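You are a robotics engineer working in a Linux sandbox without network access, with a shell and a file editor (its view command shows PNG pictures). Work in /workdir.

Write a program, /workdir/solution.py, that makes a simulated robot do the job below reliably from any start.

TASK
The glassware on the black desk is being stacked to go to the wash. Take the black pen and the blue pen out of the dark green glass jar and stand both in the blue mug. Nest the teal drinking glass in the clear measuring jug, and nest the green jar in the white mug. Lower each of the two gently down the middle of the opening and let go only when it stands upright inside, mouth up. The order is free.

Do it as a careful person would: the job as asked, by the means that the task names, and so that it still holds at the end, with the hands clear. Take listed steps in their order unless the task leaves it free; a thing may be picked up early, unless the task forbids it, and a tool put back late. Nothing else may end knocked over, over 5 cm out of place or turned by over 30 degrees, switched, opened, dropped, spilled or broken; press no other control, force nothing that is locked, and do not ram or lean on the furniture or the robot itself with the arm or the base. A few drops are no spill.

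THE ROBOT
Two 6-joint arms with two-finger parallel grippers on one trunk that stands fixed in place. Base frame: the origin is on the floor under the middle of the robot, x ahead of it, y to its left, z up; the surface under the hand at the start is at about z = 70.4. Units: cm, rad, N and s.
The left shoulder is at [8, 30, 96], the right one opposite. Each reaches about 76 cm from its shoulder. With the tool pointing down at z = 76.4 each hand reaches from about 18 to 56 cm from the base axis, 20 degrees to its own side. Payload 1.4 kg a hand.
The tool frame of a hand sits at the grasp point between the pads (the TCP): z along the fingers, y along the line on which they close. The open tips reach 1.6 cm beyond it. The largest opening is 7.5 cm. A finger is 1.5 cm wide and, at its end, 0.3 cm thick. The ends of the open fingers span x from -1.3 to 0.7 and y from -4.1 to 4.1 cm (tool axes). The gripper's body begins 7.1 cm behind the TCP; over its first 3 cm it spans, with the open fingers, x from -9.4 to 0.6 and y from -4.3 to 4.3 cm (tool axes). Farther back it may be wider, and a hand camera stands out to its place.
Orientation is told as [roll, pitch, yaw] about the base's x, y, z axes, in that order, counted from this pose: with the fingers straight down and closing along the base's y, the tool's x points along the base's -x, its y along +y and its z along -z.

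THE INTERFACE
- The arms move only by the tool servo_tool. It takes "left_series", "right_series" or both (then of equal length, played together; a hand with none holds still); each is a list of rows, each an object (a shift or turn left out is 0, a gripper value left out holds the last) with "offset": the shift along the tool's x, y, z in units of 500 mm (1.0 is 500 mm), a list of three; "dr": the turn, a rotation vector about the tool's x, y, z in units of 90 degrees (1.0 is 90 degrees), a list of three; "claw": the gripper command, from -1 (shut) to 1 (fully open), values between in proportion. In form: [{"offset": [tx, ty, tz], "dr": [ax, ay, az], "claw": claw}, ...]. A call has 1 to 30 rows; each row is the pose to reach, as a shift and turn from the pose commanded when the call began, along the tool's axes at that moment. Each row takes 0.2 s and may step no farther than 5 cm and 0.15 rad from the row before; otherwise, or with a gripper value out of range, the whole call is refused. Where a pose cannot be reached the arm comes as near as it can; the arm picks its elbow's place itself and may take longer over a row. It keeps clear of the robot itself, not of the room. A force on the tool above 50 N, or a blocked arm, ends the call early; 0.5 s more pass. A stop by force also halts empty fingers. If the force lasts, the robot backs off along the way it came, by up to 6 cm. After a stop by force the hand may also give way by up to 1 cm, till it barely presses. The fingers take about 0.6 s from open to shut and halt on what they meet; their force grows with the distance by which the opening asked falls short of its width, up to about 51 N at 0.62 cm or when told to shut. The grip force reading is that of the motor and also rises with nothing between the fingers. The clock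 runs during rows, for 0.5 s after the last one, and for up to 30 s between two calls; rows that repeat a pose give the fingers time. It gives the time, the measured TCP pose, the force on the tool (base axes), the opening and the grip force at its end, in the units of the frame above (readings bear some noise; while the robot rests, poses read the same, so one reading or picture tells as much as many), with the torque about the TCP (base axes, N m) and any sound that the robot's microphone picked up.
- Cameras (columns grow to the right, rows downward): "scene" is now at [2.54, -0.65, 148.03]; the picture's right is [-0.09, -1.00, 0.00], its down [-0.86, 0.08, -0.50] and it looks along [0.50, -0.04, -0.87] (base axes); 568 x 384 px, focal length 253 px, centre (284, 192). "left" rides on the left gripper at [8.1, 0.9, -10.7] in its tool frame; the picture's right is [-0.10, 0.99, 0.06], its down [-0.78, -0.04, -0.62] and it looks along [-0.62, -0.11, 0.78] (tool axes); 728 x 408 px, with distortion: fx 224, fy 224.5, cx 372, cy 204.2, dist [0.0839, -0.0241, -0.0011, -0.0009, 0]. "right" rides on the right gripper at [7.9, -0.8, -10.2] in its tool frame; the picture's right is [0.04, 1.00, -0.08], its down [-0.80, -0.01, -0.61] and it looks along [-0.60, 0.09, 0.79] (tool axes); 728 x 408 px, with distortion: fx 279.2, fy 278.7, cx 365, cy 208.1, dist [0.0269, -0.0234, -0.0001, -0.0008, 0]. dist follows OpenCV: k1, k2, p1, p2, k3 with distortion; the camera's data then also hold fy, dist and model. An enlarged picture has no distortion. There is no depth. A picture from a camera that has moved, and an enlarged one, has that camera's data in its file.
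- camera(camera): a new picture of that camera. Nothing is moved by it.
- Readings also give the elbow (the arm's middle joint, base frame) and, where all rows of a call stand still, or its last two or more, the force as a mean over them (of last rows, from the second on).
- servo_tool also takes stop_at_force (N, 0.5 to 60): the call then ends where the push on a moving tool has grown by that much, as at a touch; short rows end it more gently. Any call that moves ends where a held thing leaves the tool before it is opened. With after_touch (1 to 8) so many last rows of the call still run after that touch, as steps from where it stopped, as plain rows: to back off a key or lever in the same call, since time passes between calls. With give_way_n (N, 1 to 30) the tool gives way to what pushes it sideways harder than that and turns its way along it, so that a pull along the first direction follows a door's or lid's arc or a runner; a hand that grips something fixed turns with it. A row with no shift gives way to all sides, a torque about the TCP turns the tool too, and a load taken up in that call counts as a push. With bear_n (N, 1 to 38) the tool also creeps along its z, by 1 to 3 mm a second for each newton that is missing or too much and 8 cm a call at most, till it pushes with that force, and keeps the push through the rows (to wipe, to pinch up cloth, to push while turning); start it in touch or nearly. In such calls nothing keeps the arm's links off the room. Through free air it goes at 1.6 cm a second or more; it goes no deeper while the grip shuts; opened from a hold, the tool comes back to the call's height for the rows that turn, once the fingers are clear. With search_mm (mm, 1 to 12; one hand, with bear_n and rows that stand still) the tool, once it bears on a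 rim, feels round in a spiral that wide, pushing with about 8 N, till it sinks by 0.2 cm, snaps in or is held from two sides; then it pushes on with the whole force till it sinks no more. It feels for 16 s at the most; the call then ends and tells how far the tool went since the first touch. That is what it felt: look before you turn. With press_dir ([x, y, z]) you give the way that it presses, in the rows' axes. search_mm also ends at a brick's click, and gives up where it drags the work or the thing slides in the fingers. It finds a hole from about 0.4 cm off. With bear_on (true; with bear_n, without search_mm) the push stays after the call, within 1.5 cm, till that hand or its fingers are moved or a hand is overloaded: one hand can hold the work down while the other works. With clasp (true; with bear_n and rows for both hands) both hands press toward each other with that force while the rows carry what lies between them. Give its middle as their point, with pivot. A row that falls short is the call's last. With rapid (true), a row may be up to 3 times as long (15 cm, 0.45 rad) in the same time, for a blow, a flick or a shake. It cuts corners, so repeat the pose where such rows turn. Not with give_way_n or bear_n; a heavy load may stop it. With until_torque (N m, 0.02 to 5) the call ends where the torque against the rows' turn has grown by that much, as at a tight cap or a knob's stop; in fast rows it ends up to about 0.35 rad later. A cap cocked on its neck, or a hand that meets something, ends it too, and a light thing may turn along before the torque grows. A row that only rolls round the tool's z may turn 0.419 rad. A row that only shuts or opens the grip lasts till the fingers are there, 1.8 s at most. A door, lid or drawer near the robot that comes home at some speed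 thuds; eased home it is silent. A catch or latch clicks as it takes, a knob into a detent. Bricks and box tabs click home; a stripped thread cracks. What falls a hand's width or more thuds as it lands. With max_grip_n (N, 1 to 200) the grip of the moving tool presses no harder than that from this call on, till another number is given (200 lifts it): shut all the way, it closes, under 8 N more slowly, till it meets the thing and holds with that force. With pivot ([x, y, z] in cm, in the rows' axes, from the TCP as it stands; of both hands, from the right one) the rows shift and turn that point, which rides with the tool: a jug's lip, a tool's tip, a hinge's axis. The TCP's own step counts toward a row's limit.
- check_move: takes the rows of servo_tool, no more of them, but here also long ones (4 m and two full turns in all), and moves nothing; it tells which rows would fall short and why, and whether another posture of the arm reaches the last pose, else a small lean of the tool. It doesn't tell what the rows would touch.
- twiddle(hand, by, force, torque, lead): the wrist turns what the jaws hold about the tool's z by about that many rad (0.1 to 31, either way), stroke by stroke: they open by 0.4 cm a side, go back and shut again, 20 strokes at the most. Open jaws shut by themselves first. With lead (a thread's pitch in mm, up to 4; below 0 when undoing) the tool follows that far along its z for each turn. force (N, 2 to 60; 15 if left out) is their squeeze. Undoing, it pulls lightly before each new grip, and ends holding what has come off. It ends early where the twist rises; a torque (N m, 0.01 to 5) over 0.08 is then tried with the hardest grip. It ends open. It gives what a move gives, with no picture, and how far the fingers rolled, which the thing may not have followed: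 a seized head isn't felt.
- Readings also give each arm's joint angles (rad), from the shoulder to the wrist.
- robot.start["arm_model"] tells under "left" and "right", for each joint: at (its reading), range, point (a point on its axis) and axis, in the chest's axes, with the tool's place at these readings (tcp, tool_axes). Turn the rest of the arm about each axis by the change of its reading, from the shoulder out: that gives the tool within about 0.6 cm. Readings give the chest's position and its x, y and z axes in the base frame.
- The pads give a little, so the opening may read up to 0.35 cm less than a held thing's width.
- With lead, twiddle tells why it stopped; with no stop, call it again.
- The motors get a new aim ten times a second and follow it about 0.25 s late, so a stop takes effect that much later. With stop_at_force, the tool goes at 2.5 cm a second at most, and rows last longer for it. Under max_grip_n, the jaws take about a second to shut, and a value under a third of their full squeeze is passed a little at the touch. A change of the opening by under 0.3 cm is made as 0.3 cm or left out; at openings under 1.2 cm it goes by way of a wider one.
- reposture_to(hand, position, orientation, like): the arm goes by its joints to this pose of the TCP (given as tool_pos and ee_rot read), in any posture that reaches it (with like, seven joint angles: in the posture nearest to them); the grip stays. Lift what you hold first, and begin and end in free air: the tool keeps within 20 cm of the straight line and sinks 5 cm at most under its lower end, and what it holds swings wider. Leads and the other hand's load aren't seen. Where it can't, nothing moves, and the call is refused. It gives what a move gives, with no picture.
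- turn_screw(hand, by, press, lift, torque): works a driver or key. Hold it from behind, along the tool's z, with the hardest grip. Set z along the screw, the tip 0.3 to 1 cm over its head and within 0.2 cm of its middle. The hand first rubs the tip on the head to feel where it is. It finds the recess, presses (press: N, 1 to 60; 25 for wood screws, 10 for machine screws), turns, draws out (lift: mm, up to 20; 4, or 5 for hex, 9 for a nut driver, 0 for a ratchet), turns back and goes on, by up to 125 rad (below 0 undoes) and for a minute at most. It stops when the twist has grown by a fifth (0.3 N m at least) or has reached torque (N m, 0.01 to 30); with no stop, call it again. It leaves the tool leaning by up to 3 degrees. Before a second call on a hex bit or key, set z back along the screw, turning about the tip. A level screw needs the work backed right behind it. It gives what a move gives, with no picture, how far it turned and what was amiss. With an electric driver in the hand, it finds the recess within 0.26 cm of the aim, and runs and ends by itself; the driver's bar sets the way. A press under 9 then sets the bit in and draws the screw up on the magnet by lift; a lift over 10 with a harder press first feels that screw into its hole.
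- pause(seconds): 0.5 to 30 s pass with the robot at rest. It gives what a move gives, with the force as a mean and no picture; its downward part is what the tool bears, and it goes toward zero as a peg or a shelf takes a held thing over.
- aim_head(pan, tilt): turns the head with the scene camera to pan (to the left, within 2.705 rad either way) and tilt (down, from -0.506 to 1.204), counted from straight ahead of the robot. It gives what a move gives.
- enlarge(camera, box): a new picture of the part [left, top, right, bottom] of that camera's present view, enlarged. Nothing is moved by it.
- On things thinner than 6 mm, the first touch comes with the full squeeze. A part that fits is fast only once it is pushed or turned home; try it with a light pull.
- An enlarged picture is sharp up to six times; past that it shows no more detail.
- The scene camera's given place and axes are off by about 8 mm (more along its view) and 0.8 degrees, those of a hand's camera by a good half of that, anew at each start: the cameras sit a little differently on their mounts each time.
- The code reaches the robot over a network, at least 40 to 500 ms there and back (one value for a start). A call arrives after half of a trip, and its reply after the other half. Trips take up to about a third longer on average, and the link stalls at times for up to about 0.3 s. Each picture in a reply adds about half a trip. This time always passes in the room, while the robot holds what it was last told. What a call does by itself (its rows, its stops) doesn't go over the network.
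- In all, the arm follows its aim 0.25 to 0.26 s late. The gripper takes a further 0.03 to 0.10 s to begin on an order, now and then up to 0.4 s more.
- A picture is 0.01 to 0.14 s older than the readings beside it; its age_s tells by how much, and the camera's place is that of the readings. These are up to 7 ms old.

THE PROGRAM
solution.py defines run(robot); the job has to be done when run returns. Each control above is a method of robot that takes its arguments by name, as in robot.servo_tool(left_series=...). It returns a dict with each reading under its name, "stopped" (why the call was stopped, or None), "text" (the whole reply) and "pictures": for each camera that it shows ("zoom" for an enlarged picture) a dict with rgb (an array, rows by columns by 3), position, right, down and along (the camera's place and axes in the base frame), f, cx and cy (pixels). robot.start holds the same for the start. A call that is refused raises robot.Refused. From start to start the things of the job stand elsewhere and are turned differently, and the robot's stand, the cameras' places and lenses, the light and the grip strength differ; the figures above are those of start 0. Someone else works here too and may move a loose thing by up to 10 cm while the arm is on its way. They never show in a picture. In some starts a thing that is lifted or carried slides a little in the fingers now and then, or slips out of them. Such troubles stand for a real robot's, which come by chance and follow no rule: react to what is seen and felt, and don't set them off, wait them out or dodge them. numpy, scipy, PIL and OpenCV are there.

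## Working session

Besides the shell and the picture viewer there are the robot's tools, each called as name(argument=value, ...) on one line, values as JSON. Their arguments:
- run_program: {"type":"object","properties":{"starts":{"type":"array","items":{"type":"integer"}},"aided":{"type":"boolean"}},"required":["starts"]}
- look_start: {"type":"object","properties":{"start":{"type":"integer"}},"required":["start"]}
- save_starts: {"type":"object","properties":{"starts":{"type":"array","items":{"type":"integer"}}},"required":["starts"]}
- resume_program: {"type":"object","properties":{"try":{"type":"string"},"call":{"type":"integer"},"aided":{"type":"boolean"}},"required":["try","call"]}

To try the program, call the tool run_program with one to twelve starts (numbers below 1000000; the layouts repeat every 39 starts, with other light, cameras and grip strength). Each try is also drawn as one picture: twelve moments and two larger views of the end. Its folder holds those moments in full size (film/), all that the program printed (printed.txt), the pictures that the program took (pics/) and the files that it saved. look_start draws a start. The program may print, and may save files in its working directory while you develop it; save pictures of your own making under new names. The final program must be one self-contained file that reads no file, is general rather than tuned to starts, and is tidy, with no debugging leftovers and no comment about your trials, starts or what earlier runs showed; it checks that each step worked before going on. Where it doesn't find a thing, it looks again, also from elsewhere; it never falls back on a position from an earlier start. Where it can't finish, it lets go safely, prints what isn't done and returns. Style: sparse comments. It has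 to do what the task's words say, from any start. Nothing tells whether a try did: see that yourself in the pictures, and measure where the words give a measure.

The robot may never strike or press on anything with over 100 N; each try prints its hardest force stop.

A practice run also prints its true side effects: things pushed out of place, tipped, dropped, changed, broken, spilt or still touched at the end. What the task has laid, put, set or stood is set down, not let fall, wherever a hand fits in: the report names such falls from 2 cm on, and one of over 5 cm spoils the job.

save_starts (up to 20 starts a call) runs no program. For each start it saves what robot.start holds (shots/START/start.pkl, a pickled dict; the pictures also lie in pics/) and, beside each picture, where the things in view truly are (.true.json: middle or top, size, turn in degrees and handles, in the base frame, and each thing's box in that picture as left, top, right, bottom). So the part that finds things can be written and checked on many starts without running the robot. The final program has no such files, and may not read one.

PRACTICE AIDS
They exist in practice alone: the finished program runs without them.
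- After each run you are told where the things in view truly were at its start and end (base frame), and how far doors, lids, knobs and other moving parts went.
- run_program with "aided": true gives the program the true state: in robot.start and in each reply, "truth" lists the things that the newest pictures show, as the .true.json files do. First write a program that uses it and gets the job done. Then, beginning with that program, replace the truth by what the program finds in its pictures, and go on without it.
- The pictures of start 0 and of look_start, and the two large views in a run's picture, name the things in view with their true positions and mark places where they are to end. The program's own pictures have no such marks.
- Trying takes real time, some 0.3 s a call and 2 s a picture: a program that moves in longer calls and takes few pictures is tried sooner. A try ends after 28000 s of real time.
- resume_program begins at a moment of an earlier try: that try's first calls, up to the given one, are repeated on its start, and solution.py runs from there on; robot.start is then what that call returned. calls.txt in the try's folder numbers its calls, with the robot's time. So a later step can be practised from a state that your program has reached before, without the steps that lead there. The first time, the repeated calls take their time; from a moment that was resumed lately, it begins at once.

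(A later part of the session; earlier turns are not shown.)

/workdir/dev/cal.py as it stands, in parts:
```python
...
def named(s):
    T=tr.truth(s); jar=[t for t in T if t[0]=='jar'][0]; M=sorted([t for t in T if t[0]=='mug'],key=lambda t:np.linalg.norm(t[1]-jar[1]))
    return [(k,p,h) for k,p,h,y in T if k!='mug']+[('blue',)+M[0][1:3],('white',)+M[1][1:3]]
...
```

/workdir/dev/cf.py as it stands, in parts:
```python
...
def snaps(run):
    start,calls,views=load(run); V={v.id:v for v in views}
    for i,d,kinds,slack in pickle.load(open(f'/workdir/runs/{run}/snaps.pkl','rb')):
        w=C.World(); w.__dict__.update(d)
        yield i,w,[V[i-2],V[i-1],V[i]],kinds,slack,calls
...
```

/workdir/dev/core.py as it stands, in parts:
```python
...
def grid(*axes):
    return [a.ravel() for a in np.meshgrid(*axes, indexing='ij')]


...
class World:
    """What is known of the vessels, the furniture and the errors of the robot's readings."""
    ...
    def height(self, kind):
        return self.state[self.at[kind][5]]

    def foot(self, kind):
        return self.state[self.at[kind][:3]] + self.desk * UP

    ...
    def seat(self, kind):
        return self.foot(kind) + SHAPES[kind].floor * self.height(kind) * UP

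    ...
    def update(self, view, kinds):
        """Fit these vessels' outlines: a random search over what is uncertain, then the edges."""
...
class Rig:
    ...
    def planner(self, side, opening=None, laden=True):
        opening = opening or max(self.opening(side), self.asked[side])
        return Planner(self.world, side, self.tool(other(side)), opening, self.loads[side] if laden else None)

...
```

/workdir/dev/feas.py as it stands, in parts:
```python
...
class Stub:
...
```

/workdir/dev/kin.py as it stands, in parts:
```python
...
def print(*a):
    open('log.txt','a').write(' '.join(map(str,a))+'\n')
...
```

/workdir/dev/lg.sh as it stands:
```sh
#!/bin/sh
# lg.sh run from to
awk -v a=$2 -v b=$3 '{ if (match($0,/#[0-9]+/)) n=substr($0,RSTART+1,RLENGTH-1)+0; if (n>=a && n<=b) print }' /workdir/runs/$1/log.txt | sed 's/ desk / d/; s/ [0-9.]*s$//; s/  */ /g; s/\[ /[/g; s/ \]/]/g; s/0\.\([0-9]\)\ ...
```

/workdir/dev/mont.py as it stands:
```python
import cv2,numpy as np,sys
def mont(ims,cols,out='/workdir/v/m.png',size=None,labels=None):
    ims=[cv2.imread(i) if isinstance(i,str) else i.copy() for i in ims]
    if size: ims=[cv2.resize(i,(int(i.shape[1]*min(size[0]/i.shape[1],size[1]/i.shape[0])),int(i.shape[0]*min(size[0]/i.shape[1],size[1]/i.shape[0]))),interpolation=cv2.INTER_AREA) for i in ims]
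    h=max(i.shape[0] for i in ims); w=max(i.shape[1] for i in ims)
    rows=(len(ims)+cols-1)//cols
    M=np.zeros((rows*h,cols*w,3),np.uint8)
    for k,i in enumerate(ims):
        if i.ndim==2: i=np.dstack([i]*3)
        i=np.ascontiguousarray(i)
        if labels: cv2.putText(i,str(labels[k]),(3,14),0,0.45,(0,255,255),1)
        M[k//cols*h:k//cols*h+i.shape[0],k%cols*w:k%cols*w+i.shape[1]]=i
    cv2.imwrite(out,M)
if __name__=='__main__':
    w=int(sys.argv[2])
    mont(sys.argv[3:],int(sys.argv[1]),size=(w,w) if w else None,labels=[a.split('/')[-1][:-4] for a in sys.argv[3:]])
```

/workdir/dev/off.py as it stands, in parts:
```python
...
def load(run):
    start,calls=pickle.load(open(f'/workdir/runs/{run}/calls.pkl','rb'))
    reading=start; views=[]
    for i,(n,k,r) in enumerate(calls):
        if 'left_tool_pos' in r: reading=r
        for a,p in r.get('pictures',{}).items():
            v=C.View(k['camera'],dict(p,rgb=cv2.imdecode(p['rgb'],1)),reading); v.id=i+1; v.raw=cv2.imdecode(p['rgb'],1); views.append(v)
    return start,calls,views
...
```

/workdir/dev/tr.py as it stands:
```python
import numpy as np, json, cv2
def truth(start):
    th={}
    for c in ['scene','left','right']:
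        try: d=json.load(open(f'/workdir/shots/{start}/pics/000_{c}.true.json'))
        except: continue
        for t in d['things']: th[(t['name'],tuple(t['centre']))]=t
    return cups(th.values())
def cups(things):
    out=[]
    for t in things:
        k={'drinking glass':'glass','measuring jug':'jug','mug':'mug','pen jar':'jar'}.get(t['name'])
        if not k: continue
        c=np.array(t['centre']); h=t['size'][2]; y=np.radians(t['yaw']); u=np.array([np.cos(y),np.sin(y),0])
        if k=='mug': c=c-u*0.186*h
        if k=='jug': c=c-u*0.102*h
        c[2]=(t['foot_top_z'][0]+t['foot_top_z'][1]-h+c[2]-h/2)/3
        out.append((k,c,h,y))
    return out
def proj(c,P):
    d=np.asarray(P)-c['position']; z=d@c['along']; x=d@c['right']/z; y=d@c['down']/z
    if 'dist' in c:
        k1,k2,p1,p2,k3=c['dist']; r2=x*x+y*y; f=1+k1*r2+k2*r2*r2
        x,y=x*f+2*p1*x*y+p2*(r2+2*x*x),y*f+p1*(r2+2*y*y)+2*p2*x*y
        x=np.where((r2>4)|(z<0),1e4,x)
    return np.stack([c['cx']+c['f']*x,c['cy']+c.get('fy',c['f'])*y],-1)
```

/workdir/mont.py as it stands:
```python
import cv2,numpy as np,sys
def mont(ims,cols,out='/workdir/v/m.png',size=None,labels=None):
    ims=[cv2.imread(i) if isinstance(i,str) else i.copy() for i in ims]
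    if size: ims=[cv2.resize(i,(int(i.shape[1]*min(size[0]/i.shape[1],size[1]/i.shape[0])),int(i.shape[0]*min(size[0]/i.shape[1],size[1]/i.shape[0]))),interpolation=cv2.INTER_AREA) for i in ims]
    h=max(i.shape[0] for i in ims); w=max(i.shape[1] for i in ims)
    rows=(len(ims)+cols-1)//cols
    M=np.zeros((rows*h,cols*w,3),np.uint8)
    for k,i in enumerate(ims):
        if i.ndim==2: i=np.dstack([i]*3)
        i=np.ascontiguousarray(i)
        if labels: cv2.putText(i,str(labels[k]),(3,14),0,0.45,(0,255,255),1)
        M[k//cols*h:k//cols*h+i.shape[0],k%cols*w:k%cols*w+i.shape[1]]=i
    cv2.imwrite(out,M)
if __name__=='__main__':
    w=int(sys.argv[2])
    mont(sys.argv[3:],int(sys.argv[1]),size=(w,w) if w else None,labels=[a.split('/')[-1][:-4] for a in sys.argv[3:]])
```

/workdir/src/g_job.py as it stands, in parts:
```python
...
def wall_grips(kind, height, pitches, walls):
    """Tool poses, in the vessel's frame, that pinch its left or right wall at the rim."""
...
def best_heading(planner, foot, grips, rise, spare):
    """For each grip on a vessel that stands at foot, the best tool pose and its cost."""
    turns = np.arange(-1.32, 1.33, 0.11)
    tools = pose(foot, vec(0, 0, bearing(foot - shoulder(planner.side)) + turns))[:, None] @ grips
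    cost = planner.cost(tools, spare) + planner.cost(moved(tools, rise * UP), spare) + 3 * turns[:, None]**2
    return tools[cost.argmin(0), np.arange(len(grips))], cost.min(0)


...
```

```bash
cd /workdir && sh dev/lg.sh 016_start21 300 322 | grep -v -e nudge; python3 dev/mont.py 3 640 runs/016_start21/v/{318,319,320}.jpg runs/016_start8/v/{302,303,304}.jpg runs/016_start16/v/{289,290,291}.jpg
```

```text
 settled #301 right [-0.02 -0.03 -0.1] [0.1 -0. -0.2] F [1.7, -1.0, 0.3]
 obs #302 scene f1221 blue:.73/33 jar:.83/12 white:.78/32 jug:.85/13 d77.03
 obs #303 left f930 blue:.77/56 jar:.75/32 white:.74/46 jug:.30/37 glass:.80/44 d77.03 [0.6 0.2 -0.7 -0.7 -0.3 0.7]
 obs #304 right f304 jar:.65/23 d77.03 [-0.2 -0.8 0.8 -0.4 0.1 0.]
 . #304 held jar [-0.03 -0.01 9.14] [-0.11 0.14 0.] [-0.12 0.02 -0.05 0.01 0.01 11.63] 0.87
 . #305 descend [-0.07 0.17 0.06] [-0.52 0.13 -0.37] [-0.3, -1.3, 0.4]
 . #306 descend [-0.05 0. -0.26] [-0.52 0.13 -0.56] [-3.9, 0.0, -0.9]
 . #307 descend [0.09 -0.01 0.02] [-0.41 0.11 -0.42] [0.9, 0.2, 1.8]
 obs #308 scene f1324 blue:.67/27 white:.81/27 jug:1.00/8 d77.03
 obs #309 left f994 blue:.75/56 jar:.58/12 white:.71/45 jug:.34/35 glass:.85/40 d77.04 [0.6 0.2 -0.7 -0.7 -0.3 0.7]
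 obs #310 right f304 jar:.67/21 d77.03 [-0.2 -0.7 0.7 -0.3 0.1 0.]
 . #310 held jar [0.11 -0. 6.7] [0.26 -0.26 0.] [-0.06 0.08 -0.1 0.02 0.01 11.63] 0.87
 . #311 descend [-0.06 -0.01 -0.] [-0.45 0.07 -0.35] [0.0, -0.4, 2.2]
 . #312 descend [-0.07 0.01 -0.13] [-0.47 0.08 -0.43] [-0.3, -0.6, 0.2]
 obs #313 scene f1368 blue:.86/22 white:.86/22 d77.03
 obs #314 left f1092 blue:.77/56 jar:.67/9 white:.73/45 jug:.29/34 glass:.89/35 d77.04 [0.6 0.2 -0.7 -0.7 -0.3 0.7]
 obs #315 right f305 jar:.69/16 white:.47/19 d77.04 [-0.1 -0.6 0.6 -0.3 0.1 0.]
 . #315 confirm ['jar', 'white'] 0 (np.float64(0.6964285714285714), [])
 obs #313 scene f1368 blue:.86/22 white:.86/22 d77.03
 obs #314 left f1092 blue:.77/56 jar:.56/9 white:.73/45 jug:.26/34 glass:.94/36 d77.04 [0.5 -0.2 -1. -0.8 -0.4 0.9]
 obs #315 right f305 jar:.69/16 white:.60/20 jug:.12/8 d77.03 [-0.5 -0.5 2.2 -0.4 0.2 -0.]
 . #315 confirm ['jar', 'white'] 0.5 (np.float64(0.6779646017699115), [])
 . #315 held jar [-0.18 -0.04 3.95] [-0.18 0.49 0.] [-0.12 0.06 -0.13 0.02 0.01 11.63] 0.87
 . #316 descend [-0.04 0.07 -0.08] [-0.46 0.16 -0.43] [-1.2, -0.9, 2.2]
 . #317 descend [-0.01 -0.06 -0.1] [-0.45 0.1 -0.5] [-1.4, 0.3, 3.9]
 obs #318 scene f1368 blue:.71/21 white:1.00/13 glass:.75/8 d77.04
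 obs #319 left f1165 blue:.77/56 white:.73/45 jug:.32/34 glass:.78/32 d77.04 [0.6 0.2 -0.7 -0.7 -0.3 0.7]
 obs #320 right f305 jar:.67/12 white:.65/17 jug:.38/8 d77.04 [0.1 0.4 0.6 -0.1 0. 0.]
 obs #318 scene f1368 blue:.71/21 white:1.00/13 glass:.75/8 d77.04
 obs #319 left f1165 blue:.77/56 white:.73/45 jug:.35/34 glass:.79/33 d77.04 [0.6 0.5 -0.9 -0.9 -0.3 0.6]
 obs #320 right f305 jar:.58/12 white:.82/17 jug:.25/8 d77.03 [-0. 0.8 1.9 -0.1 0. 0.]
 . #320 confirm ['jar', 'white'] 0.5 (np.float64(-0.2686363636363637), ['jar'])
 obs #318 scene f1368 blue:.71/21 white:1.00/13 glass:.75/8 d77.04
 obs #319 left f1165 blue:.75/56 white:.73/45 jug:.32/34 glass:.79/33 d77.04 [0.6 1. -1.2 -1. -0.3 0.6]
 obs #320 right f305 jar:.82/11 white:.69/16 jug:.50/8 d77.04 [0. 1.1 0.5 -0.2 0.1 0.]
 . #320 confirm ['jar', 'white'] 1 (np.float64(-0.2925581395348837), ['jar'])
>> #320 lost sight of the green jar in the hand
 grip #321 right 0 -> 0.87 50.9
```

View /workdir/v/m.png

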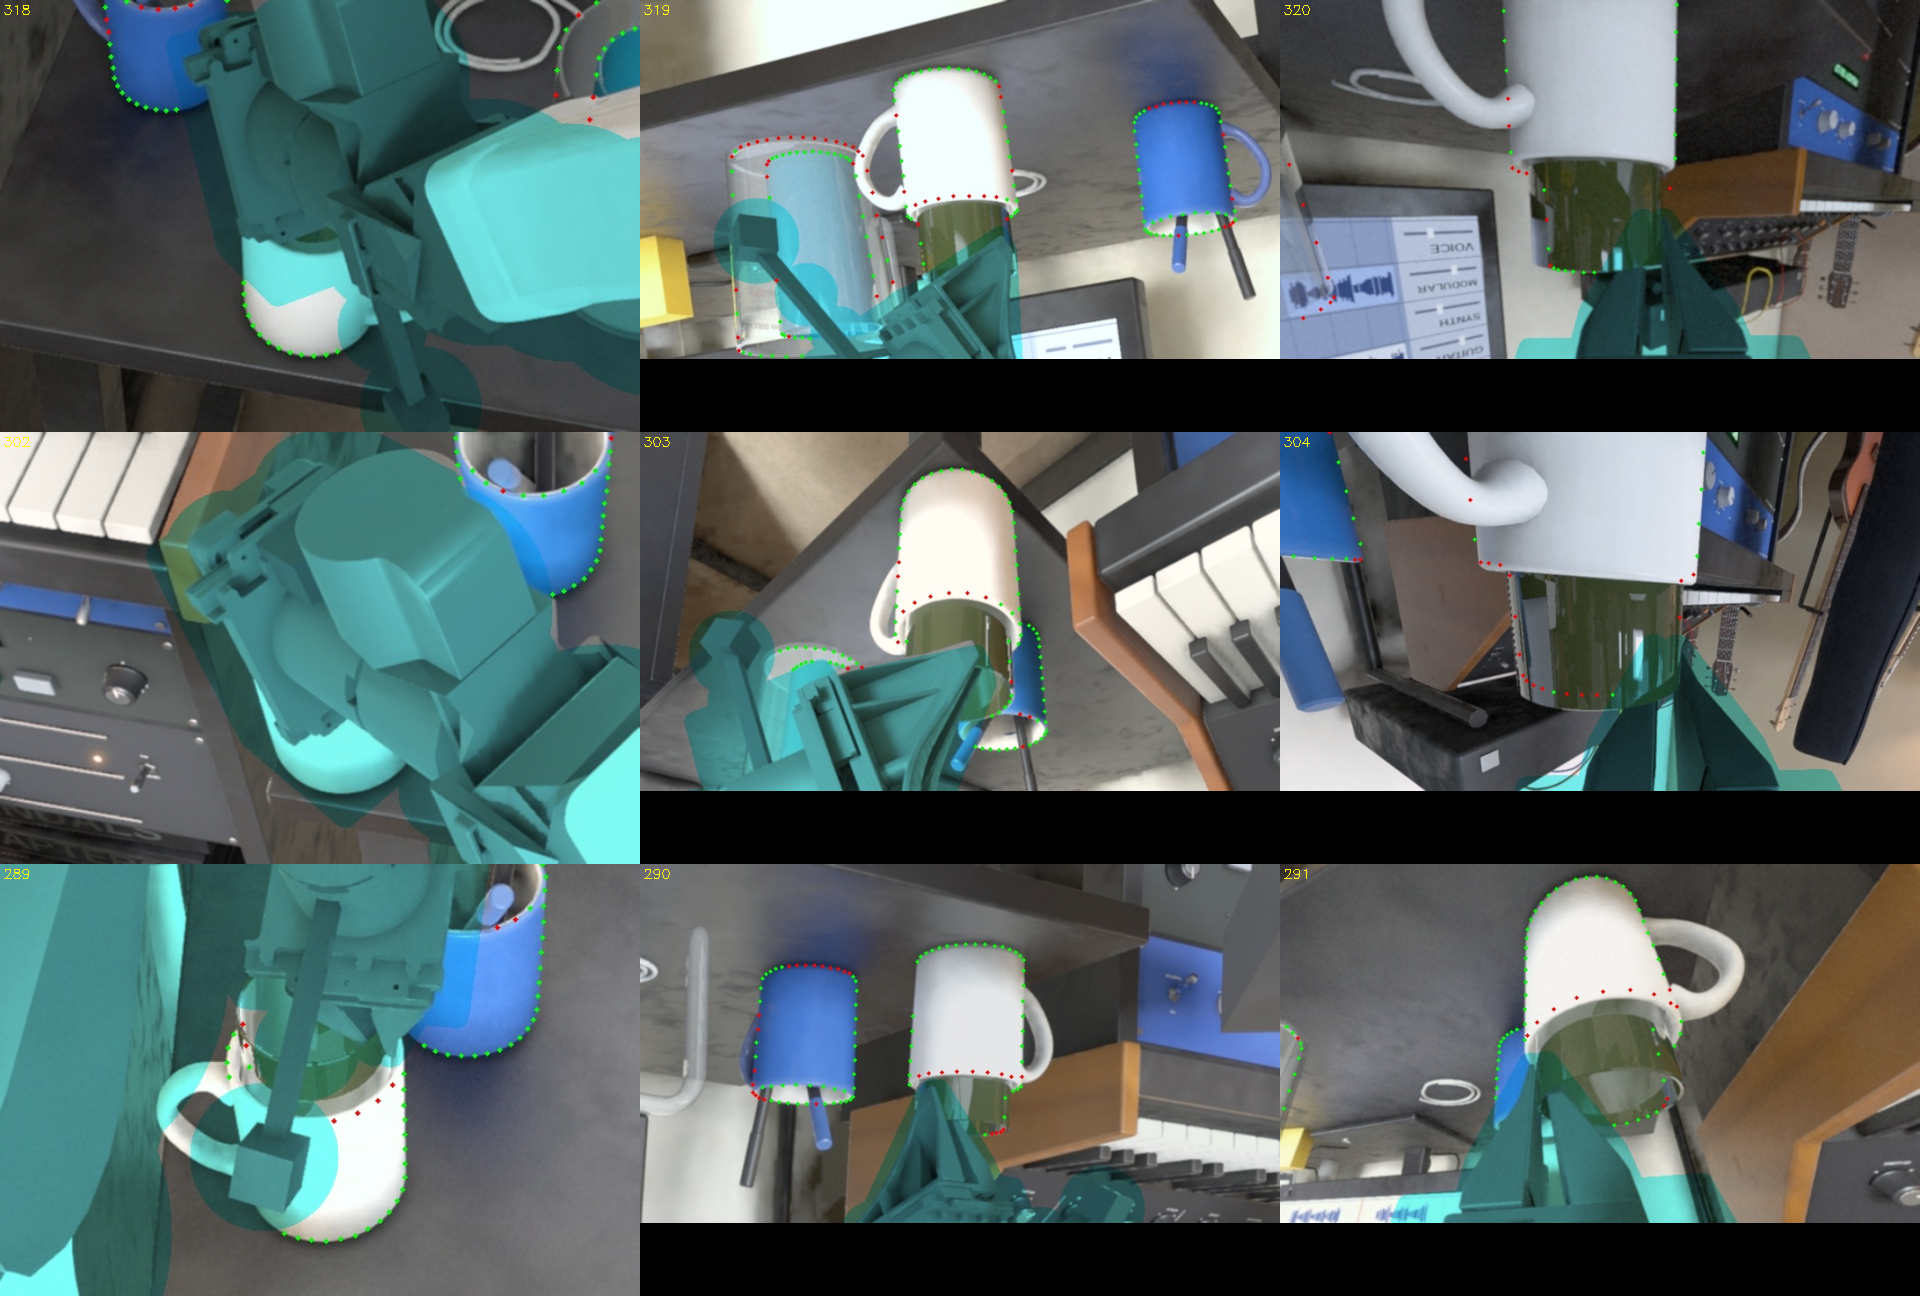

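```bash
cd /workdir/dev && cat > ins.py <<'E'
"""estimated vs true offset of a held vessel's middle from its nest's axis"""
import pickle,sys,glob,os,re,numpy as np
from tr import cups
np.set_printoptions(precision=2,suppress=True,linewidth=200,sign=' ',floatmode='fixed')
for d in sorted(sum([glob.glob('/workdir/runs/'+a) for a in sys.argv[1:]],[])):
    start,calls=pickle.load(open(d+'/calls.pkl','rb')); n0=0
    for l in open(d+'/log.txt'):
        m=re.match(r' \. #(\d+) held (jar|glass) \[(.*?)\] \[(.*?)\] \[(.*?)\]',l)
        if not m: continue
        i,kind=int(m[1]),m[2]; off,lean,st=[np.array(m[j].split(),float) for j in (3,4,5)]
        if np.hypot(*off[:2])>2: continue
        T={}
        for j in range(i-3,i):
            for t in calls[j][2].get('truth',[]): T[t['name'],round(t['centre'][0]/4),round(t['centre'][1]/4)]=t
        me=[t for t in T.values() if t['name']==dict(jar='pen jar',glass='drinking glass')[kind]]
        if not me: continue
        me=me[0]; c=np.array(me['centre'])
        ns=[x for x in cups(T.values()) if x[0]==dict(jar='mug',glass='jug')[kind] and np.hypot(*(x[1]-c)[:2])<3]
        if not ns: continue
        lean=np.radians(lean); est=off[:2]+st[5]/2*np.array([lean[1],-lean[0]]); true=(c-ns[0][1])[:2]
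        zt=me['foot_top_z'][0]-ns[0][1][2]-dict(jar=.105,glass=.03)[kind]*ns[0][2]
        print(os.path.basename(d)[:3]+os.path.basename(d)[9:].rjust(4),i,kind[0],'z %.1f/%.1f'%(off[2],zt),'true',true,'err',est-true,'tilt %.1f/%s'%(np.degrees(np.hypot(*lean[:2])),me.get('tilt')))
E
python3 ins.py '015*' '016*' | awk '{k=$1 $2 $4; c[k]++; if (c[k]<=8) print}' | cut -c1-90
```

```text
015  16 64 g z 18.4/18.3 true [-0.88  0.69] err [-0.09 -0.07] tilt 1.0/2
015  16 70 g z 16.4/16.5 true [ 0.12 -0.01] err [-0.06 -0.07] tilt 0.2/1
015  16 76 g z 14.3/14.3 true [ 0.12 -0.11] err [-0.08  0.01] tilt 0.2/1
015  16 84 g z 7.7/7.8 true [ 0.02  0.09] err [ 0.06  0.01] tilt 0.4/1
015  16 92 g z 0.9/1.2 true [ 0.02  0.19] err [ 0.25  0.15] tilt 0.3/0
015  16 101 g z -0.2/-0.0 true [ 0.52 -0.51] err [ 0.18  0.23] tilt 1.3/2
015   2 132 g z 15.7/15.6 true [-0.72 -0.40] err [-0.06 -0.08] tilt 0.6/1
015   2 139 g z 14.0/13.9 true [-0.12 -0.00] err [-0.07 -0.03] tilt 0.8/1
015   2 143 g z 14.2/14.2 true [ 0.08  0.20] err [-0.07 -0.10] tilt 0.7/0
015   2 148 g z 14.1/14.1 true [-0.02  0.10] err [-0.04 -0.14] tilt 0.2/1
015   2 154 g z 11.8/11.8 true [-0.02  0.10] err [-0.00 -0.12] tilt 0.2/1
015   2 161 g z 6.6/6.7 true [ 0.08 -0.00] err [-0.02 -0.05] tilt 0.3/0
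015   2 168 g z 0.8/0.9 true [-0.02 -0.30] err [ 0.02  0.03] tilt 1.2/1
015   2 176 g z -0.1/-0.0 true [ 0.18  0.10] err [ 0.02  0.00] tilt 0.3/0
015  25 94 g z 17.9/17.8 true [-0.08 -0.50] err [-0.08  0.03] tilt 1.6/2
015  25 102 g z 15.5/15.6 true [ 0.12  0.10] err [-0.12 -0.01] tilt 0.1/0
015  25 108 g z 13.2/13.2 true [ 0.12 -0.10] err [-0.05  0.07] tilt 0.4/1
015  25 115 g z 7.3/7.3 true [ 0.12 -0.10] err [-0.05 -0.01] tilt 0.6/0
015  25 123 g z 1.0/1.1 true [ 0.02  0.00] err [ 0.06 -0.01] tilt 0.2/0
015  25 132 g z -0.1/-0.1 true [-0.08 -0.10] err [ 0.10  0.04] tilt 0.6/1
015  25 274 j z 10.3/10.1 true [ 0.19 -0.48] err [-0.11  0.01] tilt 4.8/5
015  25 280 j z 9.3/9.4 true [ 0.19  0.22] err [-0.15  0.01] tilt 1.1/0
015  25 285 j z 9.3/9.3 true [-0.01 -0.18] err [-0.05  0.03] tilt 0.6/1
015  25 289 j z 9.3/9.3 true [ 0.09 -0.08] err [ 0.01  0.03] tilt 0.6/1
015  25 294 j z 9.3/9.3 true [-0.11  0.02] err [-0.04  0.05] tilt 0.7/2
015  25 298 j z 9.4/9.4 true [ 0.09  0.02] err [ 0.01  0.06] tilt 0.6/1
015  25 304 j z 7.1/7.1 true [-0.01 -0.08] err [-0.02  0.06] tilt 0.4/2
015  25 309 j z 3.4/3.4 true [ 0.06  0.04] err [ 0.00  0.11] tilt 1.4/2
015   6 76 g z 17.1/17.2 true [-0.53 -0.47] err [ 0.08 -0.04] tilt 1.5/1
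015   6 84 g z 15.5/15.6 true [ 0.07  0.33] err [ 0.03 -0.10] tilt 0.6/1
015   6 91 g z 15.4/15.5 true [ 0.07  0.03] err [ 0.02  0.01] tilt 0.1/0
015   6 97 g z 13.1/13.2 true [-0.03  0.03] err [ 0.05 -0.05] tilt 0.3/0
015   6 104 g z 7.2/7.3 true [-0.03 -0.07] err [ 0.00  0.02] tilt 0.4/0
015   6 113 g z 1.0/1.0 true [ 0.07 -0.07] err [ 0.01 -0.06] tilt 0.3/0
015   6 122 g z -0.1/-0.1 true [ 0.47  0.33] err [-0.01 -0.03] tilt 1.5/2
015   6 283 j z 11.3/11.3 true [-0.46  0.06] err [ 0.02  0.09] tilt 3.3/2
015   6 290 j z 10.2/10.1 true [-0.06 -0.14] err [ 0.03  0.09] tilt 0.7/3
015   6 296 j z 7.9/7.8 true [-0.16 -0.14] err [ 0.06  0.09] tilt 0.1/2
015   6 302 j z 4.8/4.5 true [-0.06 -0.14] err [ 0.08  0.08] tilt 3.1/3
015   6 308 j z 1.1/0.9 true [ 0.04 -0.14] err [ 0.04  0.11] tilt 0.8/0
015   6 316 j z -0.2/-0.4 true [ 0.01  0.06] err [ 0.12 -0.06] tilt 1.3/1
016   1 72 g z 17.8/17.5 true [ 0.05 -0.65] err [-0.08  0.16] tilt 3.7/3
016   1 77 g z 15.6/15.5 true [-0.05 -0.15] err [ 0.03  0.14] tilt 0.8/1
016   1 83 g z 13.2/13.1 true [ 0.05 -0.05] err [ 0.01  0.08] tilt 0.6/0
016   1 90 g z 7.5/7.5 true [ 0.15 -0.05] err [ 0.05  0.09] tilt 0.4/0
016   1 98 g z 0.9/0.9 true [ 0.05 -0.15] err [ 0.05  0.02] tilt 0.2/0
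016   1 105 g z -0.2/-0.1 true [ 0.15 -0.25] err [ 0.06  0.10] tilt 0.5/0
016  11 76 g z 16.5/16.3 true [ 0.52 -0.33] err [-0.04  0.03] tilt 2.7/4
016  11 84 g z 15.1/15.2 true [ 0.02 -0.03] err [-0.12  0.06] tilt 0.4/1
016  11 90 g z 13.0/13.0 true [ 0.22  0.17] err [-0.11 -0.02] tilt 0.7/1
016  11 97 g z 7.3/7.4 true [ 0.22  0.07] err [-0.16 -0.04] tilt 0.6/1
016  11 105 g z 1.0/1.0 true [ 0.22 -0.23] err [-0.06  0.10] tilt 0.2/1
016  11 114 g z -0.0/-0.2 true [ 0.62 -0.33] err [ 0.02  0.08] tilt 1.7/2
016  16 70 g z 18.1/18.1 true [-0.98  0.69] err [-0.11 -0.11] tilt 1.2/2
016  16 77 g z 16.2/16.3 true [ 0.02 -0.01] err [ 0.03 -0.03] tilt 0.1/1
016  16 83 g z 14.0/14.1 true [ 0.12 -0.11] err [-0.01 -0.01] tilt 0.2/1
016  16 91 g z 7.6/7.8 true [ 0.02 -0.11] err [ 0.04 -0.01] tilt 0.2/0
016  16 100 g z 1.0/1.3 true [ 0.02 -0.01] err [ 0.12 -0.00] tilt 0.2/0
016  16 109 g z -0.2/-0.1 true [ 0.32 -0.21] err [ 0.20  0.15] tilt 1.2/1
016  16 253 j z 11.6/11.5 true [-0.13  0.06] err [-0.10 -0.06] tilt 1.3/1
016  16 259 j z 9.0/9.1 true [ 0.07 -0.04] err [ 0.14  0.23] tilt 2.7/1
016  16 263 j z 9.4/9.5 true [-0.13 -0.14] err [-0.07  0.04] tilt 1.5/1
016  16 267 j z 9.3/9.4 true [ 0.07 -0.14] err [-0.11  0.12] tilt 0.0/0
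016  16 273 j z 6.7/7.0 true [ 0.17 -0.14] err [ 0.19  0.19] tilt 1.7/0
016  16 278 j z 4.4/4.4 true [-0.03 -0.04] err [ 0.26  0.07] tilt 0.3/1
016  16 284 j z 1.1/1.1 true [ 0.07 -0.14] err [ 0.39  0.24] tilt 0.8/1
016  16 297 j z 14.3/14.3 true [ 0.17  0.16] err [-0.27  0.05] tilt 0.2/1
016  19 70 g z 16.8/16.6 true [ 0.15 -0.04] err [ 0.02 -0.08] tilt 0.7/1
016  19 75 g z 13.9/13.8 true [ 0.05  0.06] err [-0.01 -0.06] tilt 0.2/0
016  19 81 g z 11.6/11.6 true [-0.05  0.16] err [-0.00 -0.09] tilt 0.2/0
016  19 88 g z 6.5/6.5 true [ 0.05  0.06] err [ 0.09 -0.02] tilt 0.3/0
016  19 95 g z 0.8/1.0 true [-0.05  0.16] err [ 0.10 -0.04] tilt 0.2/1
016  19 102 g z -0.2/-0.0 true [ 0.05  0.16] err [ 0.00 -0.26] tilt 0.6/1
016  19 271 j z 11.4/11.3 true [ 0.37  0.06] err [-0.05 -0.01] tilt 0.6/1
016  19 277 j z 8.9/8.8 true [-0.03 -0.14] err [ 0.07  0.11] tilt 0.4/2
016  19 283 j z 6.5/6.4 true [-0.13 -0.04] err [ 0.05  0.05] tilt 0.3/1
016  19 288 j z 4.1/4.0 true [-0.13 -0.04] err [ 0.02 -0.14] tilt 0.2/1
016  19 294 j z 0.9/0.9 true [-0.03 -0.04] err [ 0.01  0.01] tilt 0.4/1
016  19 301 j z -0.2/-0.3 true [ 0.07 -0.04] err [ 0.04 -0.03] tilt 0.9/1
016  21 75 g z 18.3/18.0 true [-0.77 -0.13] err [-0.09  0.26] tilt 1.8/3
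016  21 81 g z 16.1/16.0 true [ 0.23 -0.33] err [-0.12  0.14] tilt 0.2/1
016  21 85 g z 15.9/15.8 true [ 0.03 -0.23] err [-0.08  0.14] tilt 0.5/1
016  21 91 g z 13.7/13.6 true [ 0.13 -0.03] err [-0.04  0.08] tilt 0.3/1
016  21 99 g z 7.6/7.6 true [ 0.23 -0.03] err [-0.01  0.06] tilt 0.2/0
016  21 107 g z 0.9/0.9 true [ 0.23  0.07] err [-0.05 -0.02] tilt 0.2/0
016  21 116 g z -0.0/-0.1 true [ 0.73 -0.33] err [-0.08 -0.04] tilt 1.3/2
016  21 283 j z 11.6/11.5 true [ 0.12 -0.16] err [ 0.02  0.09] tilt 1.5/0
016  21 288 j z 8.8/8.7 true [-0.08 -0.06] err [ 0.11 -0.09] tilt 0.4/2
016  21 294 j z 9.0/9.0 true [ 0.02  0.14] err [ 0.09 -0.12] tilt 0.8/2
016  21 299 j z 9.1/9.1 true [-0.08  0.04] err [ 0.18 -0.11] tilt 0.3/2
016  21 304 j z 9.1/9.1 true [-0.08  0.14] err [ 0.07 -0.14] tilt 0.2/1
016  21 310 j z 6.7/6.7 true [ 0.02  0.24] err [ 0.07 -0.27] tilt 0.4/1
016  21 315 j z 4.0/4.1 true [-0.08  0.14] err [-0.05 -0.17] tilt 0.5/1
016  21 326 j z 12.9/12.9 true [ 0.33 -0.08] err [ 0.08  0.03] tilt 1.1/2
016  36 68 g z 17.7/17.5 true [-1.44  0.00] err [ 0.06 -0.13] tilt 3.9/4
016  36 76 g z 16.2/16.3 true [-0.24 -0.10] err [ 0.07 -0.02] tilt 0.5/1
016  36 84 g z 16.7/16.7 true [-0.24  0.10] err [ 0.09 -0.03] tilt 0.1/1
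016  36 90 g z 16.6/16.7 true [-0.14  0.10] err [ 0.08 -0.12] tilt 0.3/0
016  36 96 g z 14.3/14.4 true [-0.14  0.00] err [ 0.04 -0.07] tilt 0.1/1
016  36 104 g z 7.7/7.8 true [-0.14  0.00] err [ 0.09  0.01] tilt 0.3/1
016  36 112 g z 1.0/1.0 true [-0.14  0.00] err [ 0.09 -0.07] tilt 1.1/1
016  36 121 g z -0.2/-0.1 true [ 0.36  0.00] err [ 0.07  0.09] tilt 0.4/0
016   8 76 g z 18.5/18.6 true [-0.74 -0.19] err [ 0.06 -0.17] tilt 0.1/1
016   8 84 g z 16.6/16.6 true [-0.14  0.41] err [ 0.10 -0.20] tilt 0.2/1
016   8 92 g z 16.4/16.4 true [ 0.16  0.21] err [ 0.01 -0.16] tilt 0.3/1
016   8 96 g z 16.4/16.4 true [-0.14  0.11] err [ 0.07 -0.17] tilt 0.3/1
016   8 99 g z 16.4/16.4 true [-0.14  0.11] err [ 0.07 -0.17] tilt 0.4/1
016   8 105 g z 14.1/14.2 true [-0.14  0.11] err [ 0.11 -0.11] tilt 0.3/1
016   8 113 g z 7.8/7.9 true [-0.04 -0.09] err [-0.02 -0.05] tilt 0.1/0
016   8 121 g z 1.0/1.1 true [ 0.06 -0.09] err [ 0.04  0.02] tilt 0.4/0
016   8 277 j z 12.3/11.9 true [ 0.31 -0.20] err [-0.33  0.27] tilt 2.4/3
016   8 282 j z 9.4/9.1 true [ 0.21 -0.10] err [-0.25  0.19] tilt 0.5/3
016   8 287 j z 9.3/9.1 true [ 0.11 -0.10] err [-0.12  0.07] tilt 0.4/3
016   8 293 j z 7.0/6.8 true [ 0.01 -0.00] err [-0.15  0.03] tilt 0.1/2
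016   8 298 j z 4.1/3.9 true [-0.09 -0.00] err [-0.16  0.13] tilt 0.5/2
016   8 310 j z 13.1/12.9 true [ 0.37  0.50] err [ 0.07  0.06] tilt 0.8/2
016   8 317 j z 11.2/10.9 true [ 0.07 -0.30] err [-0.16  0.22] tilt 1.3/3
016   8 322 j z 9.3/9.2 true [ 0.07 -0.20] err [-0.13  0.19] tilt 0.3/1
```

```bash
cd /workdir && sh dev/lg.sh 016_start16 336 350 | grep -v -e nudge | head -30; python3 dev/mont.py 3 600 runs/016_start16/v/{344,345,346}.jpg
```

```text
 obs #336 scene f1602 blue:.92/25 white:.85/27 d78.58
 obs #337 right f1307 blue:.66/56 jar:.75/8 white:.79/43 d78.58 [0.8 2. -1.7 0.5 -0.9 1.4]
 obs #338 left f292 blue:.93/14 jar:.73/11 white:.79/43 d78.58 [2. -1.3 -0.3 -1.1 -0.7 -0.2]
 . #338 held jar [0.45 0.09 -0.39] [0.29 -0.77 0.] [-0.09 0.54 0.17 0.04 0.01 12.06] 0.49
 grip #339 left 1.59 -> 1.59 0.0
 route left [33. 48. 97.] [30. 46. 100.] [26. 45. 103.] [22. 44. 106.] head 0.61 pitch 0.35
 obs #343 scene f1609 blue:.89/38 jar:.41/22 white:.76/45 d78.59
 obs #344 right f1305 blue:.71/56 jar:.10/20 white:.78/40 d78.59 [0.7 2. -1.8 0.5 -0.9 1.3]
 obs #345 left f809 blue:1.00/11 jar:.60/20 white:.76/45 d78.55 [0.3 -1. -0.2 -1. 0. -0.2]
 obs #346 scene f1617 blue:.88/42 jar:.43/21 white:.78/45 d78.55
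 obs #347 right f1307 blue:.70/56 jar:.05/20 white:.80/45 d78.55 [0.8 2.1 -2. 0.6 -0.9 1.3]
 obs #348 left f693 blue:.88/25 jar:.58/19 white:.76/45 d78.54 [0.3 -1. -0.2 -1.1 -0. -0.1]
 . #348 confirm ['jar', 'white'] 0 (np.float64(-0.3571428571428571), ['jar'])
 obs #346 scene f1617 blue:.88/42 jar:.43/21 white:.78/45 d78.55
 obs #347 right f1307 blue:.70/56 jar:.15/20 white:.80/45 d78.55 [0.8 2.1 -2.1 0.7 -0.9 1.3]
 obs #348 left f693 blue:.88/25 jar:.63/19 white:.76/45 d78.55 [0.1 -1. -0.2 -1.4 -0.2 0.1]
 . #348 confirm ['jar', 'white'] 0.5 (np.float64(-0.37183673469387757), ['jar'])
 obs #346 scene f1617 blue:.88/42 jar:.43/21 white:.78/45 d78.55
 obs #347 right f1307 blue:.70/56 jar:.15/20 white:.80/45 d78.55 [0.8 2.2 -2.7 0.9 -0.8 1.2]
 obs #348 left f693 blue:.88/25 jar:.58/19 white:.78/45 d78.55 [0. -1. -0.4 -1.6 -0.5 0.3]
 . #348 confirm ['jar', 'white'] 1 (np.float64(-0.40183673469387754), ['jar'])
 cand #349 jar []
 cand #350 jar []
```

View /workdir/v/m.png

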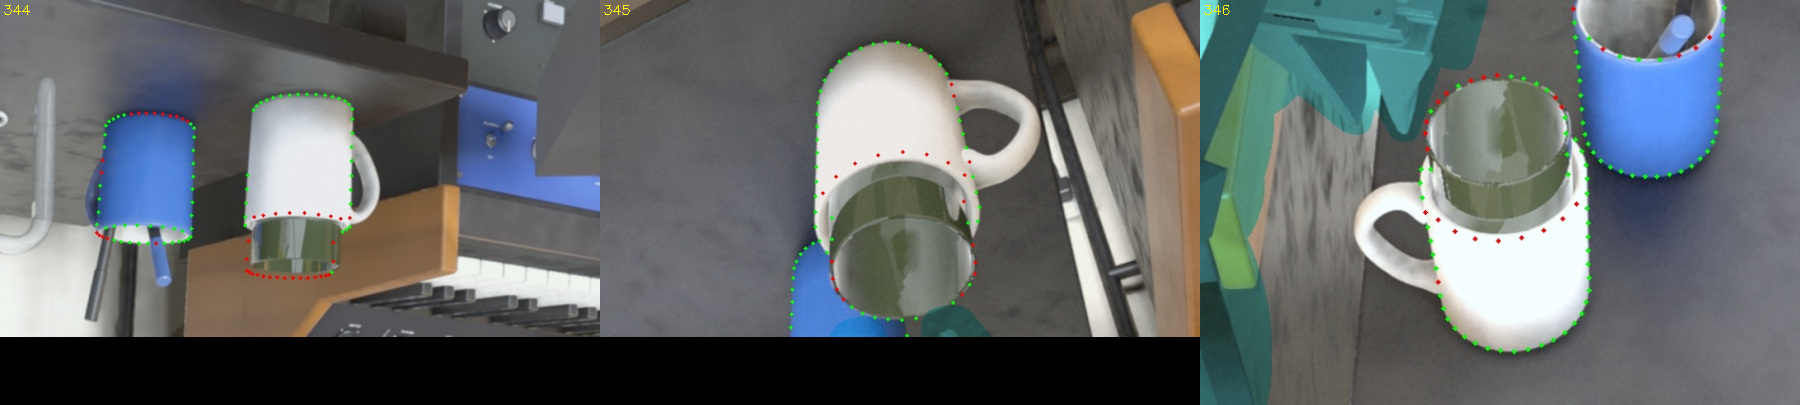

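```bash
cd /workdir/dev && python3 - <<'E'
import numpy as np
from cal import named
np.set_printoptions(precision=3,suppress=True,linewidth=200)
H=[]
for s in range(39):
    try: N=named(s)
    except Exception as e: continue
    d={k:h for k,p,h in N}
    if len(d)==5: H.append([d[k] for k in ('glass','blue','jar','white','jug')]+[N[0][1][2]])
H=np.array(H); print(len(H),H.mean(0),H.min(0),H.max(0))
R=H[:,:5]/H[:,5:]; print('per desk',R.mean(0),R.std(0)/R.mean(0),R.min(0)/R.mean(0),R.max(0)/R.mean(0))
print(np.corrcoef(H.T))
E
sed -n 1,40p cal.py | head -50; cat sv.py | head -30
```

```text
38 [13.071  9.458 11.958  9.458 14.561 73.598] [11.5    8.4   10.6    8.4   12.8   68.117] [15.    10.9   13.8   10.9   16.7   79.717]
per desk [0.178 0.129 0.163 0.129 0.198] [0.046 0.044 0.045 0.044 0.046] [0.913 0.928 0.925 0.928 0.919] [1.08  1.088 1.09  1.088 1.079]
[[1.    0.464 0.465 0.464 0.999 0.769]
 [0.464 1.    0.998 1.    0.465 0.742]
 [0.465 0.998 1.    0.998 0.467 0.732]
 [0.464 1.    0.998 1.    0.465 0.742]
 [0.999 0.465 0.467 0.465 1.    0.766]
 [0.769 0.742 0.732 0.742 0.766 1.   ]]
import pickle,sys; from vis import *; import tr; from mont import mont
from scipy.optimize import least_squares
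np.set_printoptions(precision=2,suppress=True,linewidth=150)
def named(s):
    T=tr.truth(s); jar=[t for t in T if t[0]=='jar'][0]; M=sorted([t for t in T if t[0]=='mug'],key=lambda t:np.linalg.norm(t[1]-jar[1]))
    return [(k,p,h) for k,p,h,y in T if k!='mug']+[('blue',)+M[0][1:3],('white',)+M[1][1:3]]
def setp(v,x): v.pos=v.pos0+x[:3]; v.R=rot(x[3:])@v.R0
def coarse(v,C,span):
    rng=np.random.default_rng(0); best=np.zeros(3)
    for sp,d in ((span,7),(span/3,4),(span/8,2.5)):
        W=best+rng.normal(0,sp,(1500,3)); W[0]=best; Rs=Rotation.from_rotvec(W).as_matrix()@v.R0; sc=0
        for k,f,h in C:
            Q,N,seen,part=outline(k,(v.pos-f)/h,5); D=(f+h*Q-v.pos)@Rs
            uv=v.c+v.f*D[...,:2]/np.maximum(D[...,2:],1e-3); n=unit((N@Rs)[...,:2])
            sc=sc+(step(v,k,part,uv-d*n,uv+d*n)*seen*(sample(v.hidden,uv,1)<.5)).sum(1)*(.5 if k=='jug' else 1)
        best=W[sc.argmax()]
    return np.r_[0,0,0,best]
def align(v,C,zoom):
    x=coarse(v,C,0.015 if zoom else 0.06)
    for reach in(8,5,3,3):
        setp(v,x); E=[edges(v,k,f,h,reach,[c for c in C if c[0]!=k]) for k,f,h in C]
        def res(x):
            setp(v,x)
            return np.concatenate([(np.sum((v.project(f+h*e['Q'])-e['uv'])*e['n'],1)*e['w'])[e['good']] for e,(k,f,h) in zip(E,C)]+[x[:3]/1.,x[3:]/.1])
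        x=least_squares(res,x,loss='cauchy',f_scale=reach/4).x
    setp(v,x); E=[edges(v,k,f,h,4,[c for c in C if c[0]!=k]) for k,f,h in C]
    return x,E
if __name__=='__main__':
    ims=[]
    for s in (3,8):
        L=pickle.load(open(f'/workdir/runs/004_start{s}/log.pkl','rb')); C=named(s)
        for i in ([1,2,3,4,5,7] if s==3 else [6,7,9,21,23,24]):
            v=View(L[i]); x,E=align(v,C,i<6); ims.append(draw(v,E)); print(x[:3],np.degrees(x[3:]))
    mont(ims,3,size=(568,384))
from cal import *; import json
def kframe(s):
    for c in ['scene','left','right']:
        try: d=json.load(open(f'/workdir/shots/{s}/pics/000_{c}.true.json'))
        except: continue
        for t in d['things']:
            if 'high b key' in t['name']:
                u=np.array(t['pivot'])-t['centre']; return np.array(t['centre']),np.arctan2(t['axis'][0],-t['axis'][1])
if __name__=='__main__':
    P=pickle.load(open('poses.pkl','rb')); ims=[]
    s=8; L=pickle.load(open(f'/workdir/runs/004_start{s}/log.pkl','rb'))[1:]; P=P[33:]; K,yaw=kframe(s); A=rot([0,0,yaw]); z=named(s)[0][1][2]; print(K,z); K[2]=z
    def rect(v,f,ar,br,S=11):
        a,b=np.meshgrid(np.arange(ar[0],ar[1],np.sign(ar[1]-ar[0])/S),np.arange(br[0],br[1],-1/S))
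        im=sample(v.im,v.project(K+np.stack(f(a,b),-1)@A.T),0); im=(255*np.clip(im[...,::-1]/255,0,1)**.6).astype(np.uint8).copy()
        for i in range(-100,100,5):
            cv2.putText(im,str(i),(int((i-ar[0])*S*np.sign(ar[1]-ar[0])),10),0,.35,(0,255,255)); cv2.putText(im,str(i),(0,(br[0]-i)*S),0,.35,(0,255,255))
            for j in range(-50,100,5): cv2.circle(im,(int((i-ar[0])*S*np.sign(ar[1]-ar[0])),(br[0]-j)*S),1,(0,0,255),-1)
        return im
    v=View(pickle.load(open(f'/workdir/runs/004_start{s}/log.pkl','rb'))[0]); v.pos,v.R=P[0]['pos'],P[0]['R']
    ims.append(rect(v,lambda a,b:(b,a,11.4+0*a),(25,-25),(35,-10)))
    for i in(8,20,22,23,26):
        v=View(L[i]); v.pos,v.R=P[i]['pos'],P[i]['R']; print(A.T@(v.pos-K)); ims.append(rect(v,lambda a,b:(a,-4+0*a,b),(-10,40),(42,-3)))
    mont(ims,3)
    R={}
    for s in range(39):
        if kframe(s):
            K,yaw=kframe(s); C=named(s); R.setdefault('kz',[]).append([K[2]-C[0][1][2],C[0][1][2],(K[2]-C[0][1][2])/C[0][1][2]*75])
            for k,f,h in C: R.setdefault(k,[]).append((rot([0,0,-yaw])@(f-K))[:2])
    for k,v in R.items(): print(k,np.min(v,0),np.median(v,0),np.max(v,0))
```

```bash
cd /workdir/dev && grep SYNTH ../runs/016_start30/log.txt | cut -c1-400; cat > d30.py <<'E'
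import pickle,numpy as np,core as C,feas,time
def snapjob(run,n=-1):
    i,d,kinds,slack=pickle.load(open(f'/workdir/runs/{run}/snaps.pkl','rb'))[n]
    w=C.World(); w.__dict__.update(d); j=C.Job.__new__(C.Job); j.world=w; j.rig=feas.Stub(w); return j
if __name__=='__main__':
    j=snapjob('016_start30'); w=j.world
    pitches, walls = C.grid(np.arange(0.1, 1.41, 0.1), (1, -1))
    grips = C.wall_grips('glass', w.height('glass'), pitches, walls)
    for side in C.SIDES:
        p=j.rig.planner(side,4.0); t=time.time()
        a=C.best_heading(p,w.foot('glass'),grips,4,['glass'])[1]; b=C.best_heading(p,w.seat('jug'),grips,w.height('jug')+2,['glass','jug'])[1]
        c=C.best_heading(p,w.seat('jug'),grips,0,['glass','jug'])[1]
        print(side,time.time()-t); print(np.array([100*pitches,a,b,c]).clip(0,999).astype(int))
E
python3 d30.py
```

```text
SYNTH (array([26.01, 47.3 , 79.75]), np.float64(0.69)) 0.8s glass[63.81 -5.01 79.75 14.92] blue[45.5  37.68 79.75  9.79] jar[60.4  51.15 79.75 12.45] white[32.45 27.02 79.75  9.78] jug[54.23  6.68 79.75 16.64]
left 0.0737907886505127
[[ 10  10  20  20  30  30  40  40  50  50  60  60  70  70  80  80  90  90 100 100 110 110 120 120 130 130 140 140]
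 [999 999 999 999 999 999 999 999 999 999 999 999 999 999 999 999 923 917 558 590 254 259 251  35 256  31 245  14]
 [999 999 999 999 999 999 999 999 999 999 907 901 524 522 284 283  14  15 220 220 222 222 224 224 228 228 230 230]
 [607 605 547 536  30  25   6   6   7   7  10  10  14  14  20  20  29  29 440 440 444 444 449 449 456 456 460 460]]
right 0.07056355476379395
[[ 10  10  20  20  30  30  40  40  50  50  60  60  70  70  80  80  90  90 100 100 110 110 120 120 130 130 140 140]
 [999 999 999 999 999 999 999 999 999 999 999 999 657 614  47  18  28   4  27   7  25   7  24   8  23  10  17   8]
 [999 999 999 999 999 999 999 999 999 999 999 999 999 999 999 999 664 653 565 560 230 229 224 224 228 228 230 230]
 [999 999 999 999 999 999 999 999 933 903 523 512  14  14  20  20  29  29 440 440 444 444 449 449 456 456 460 460]]
```

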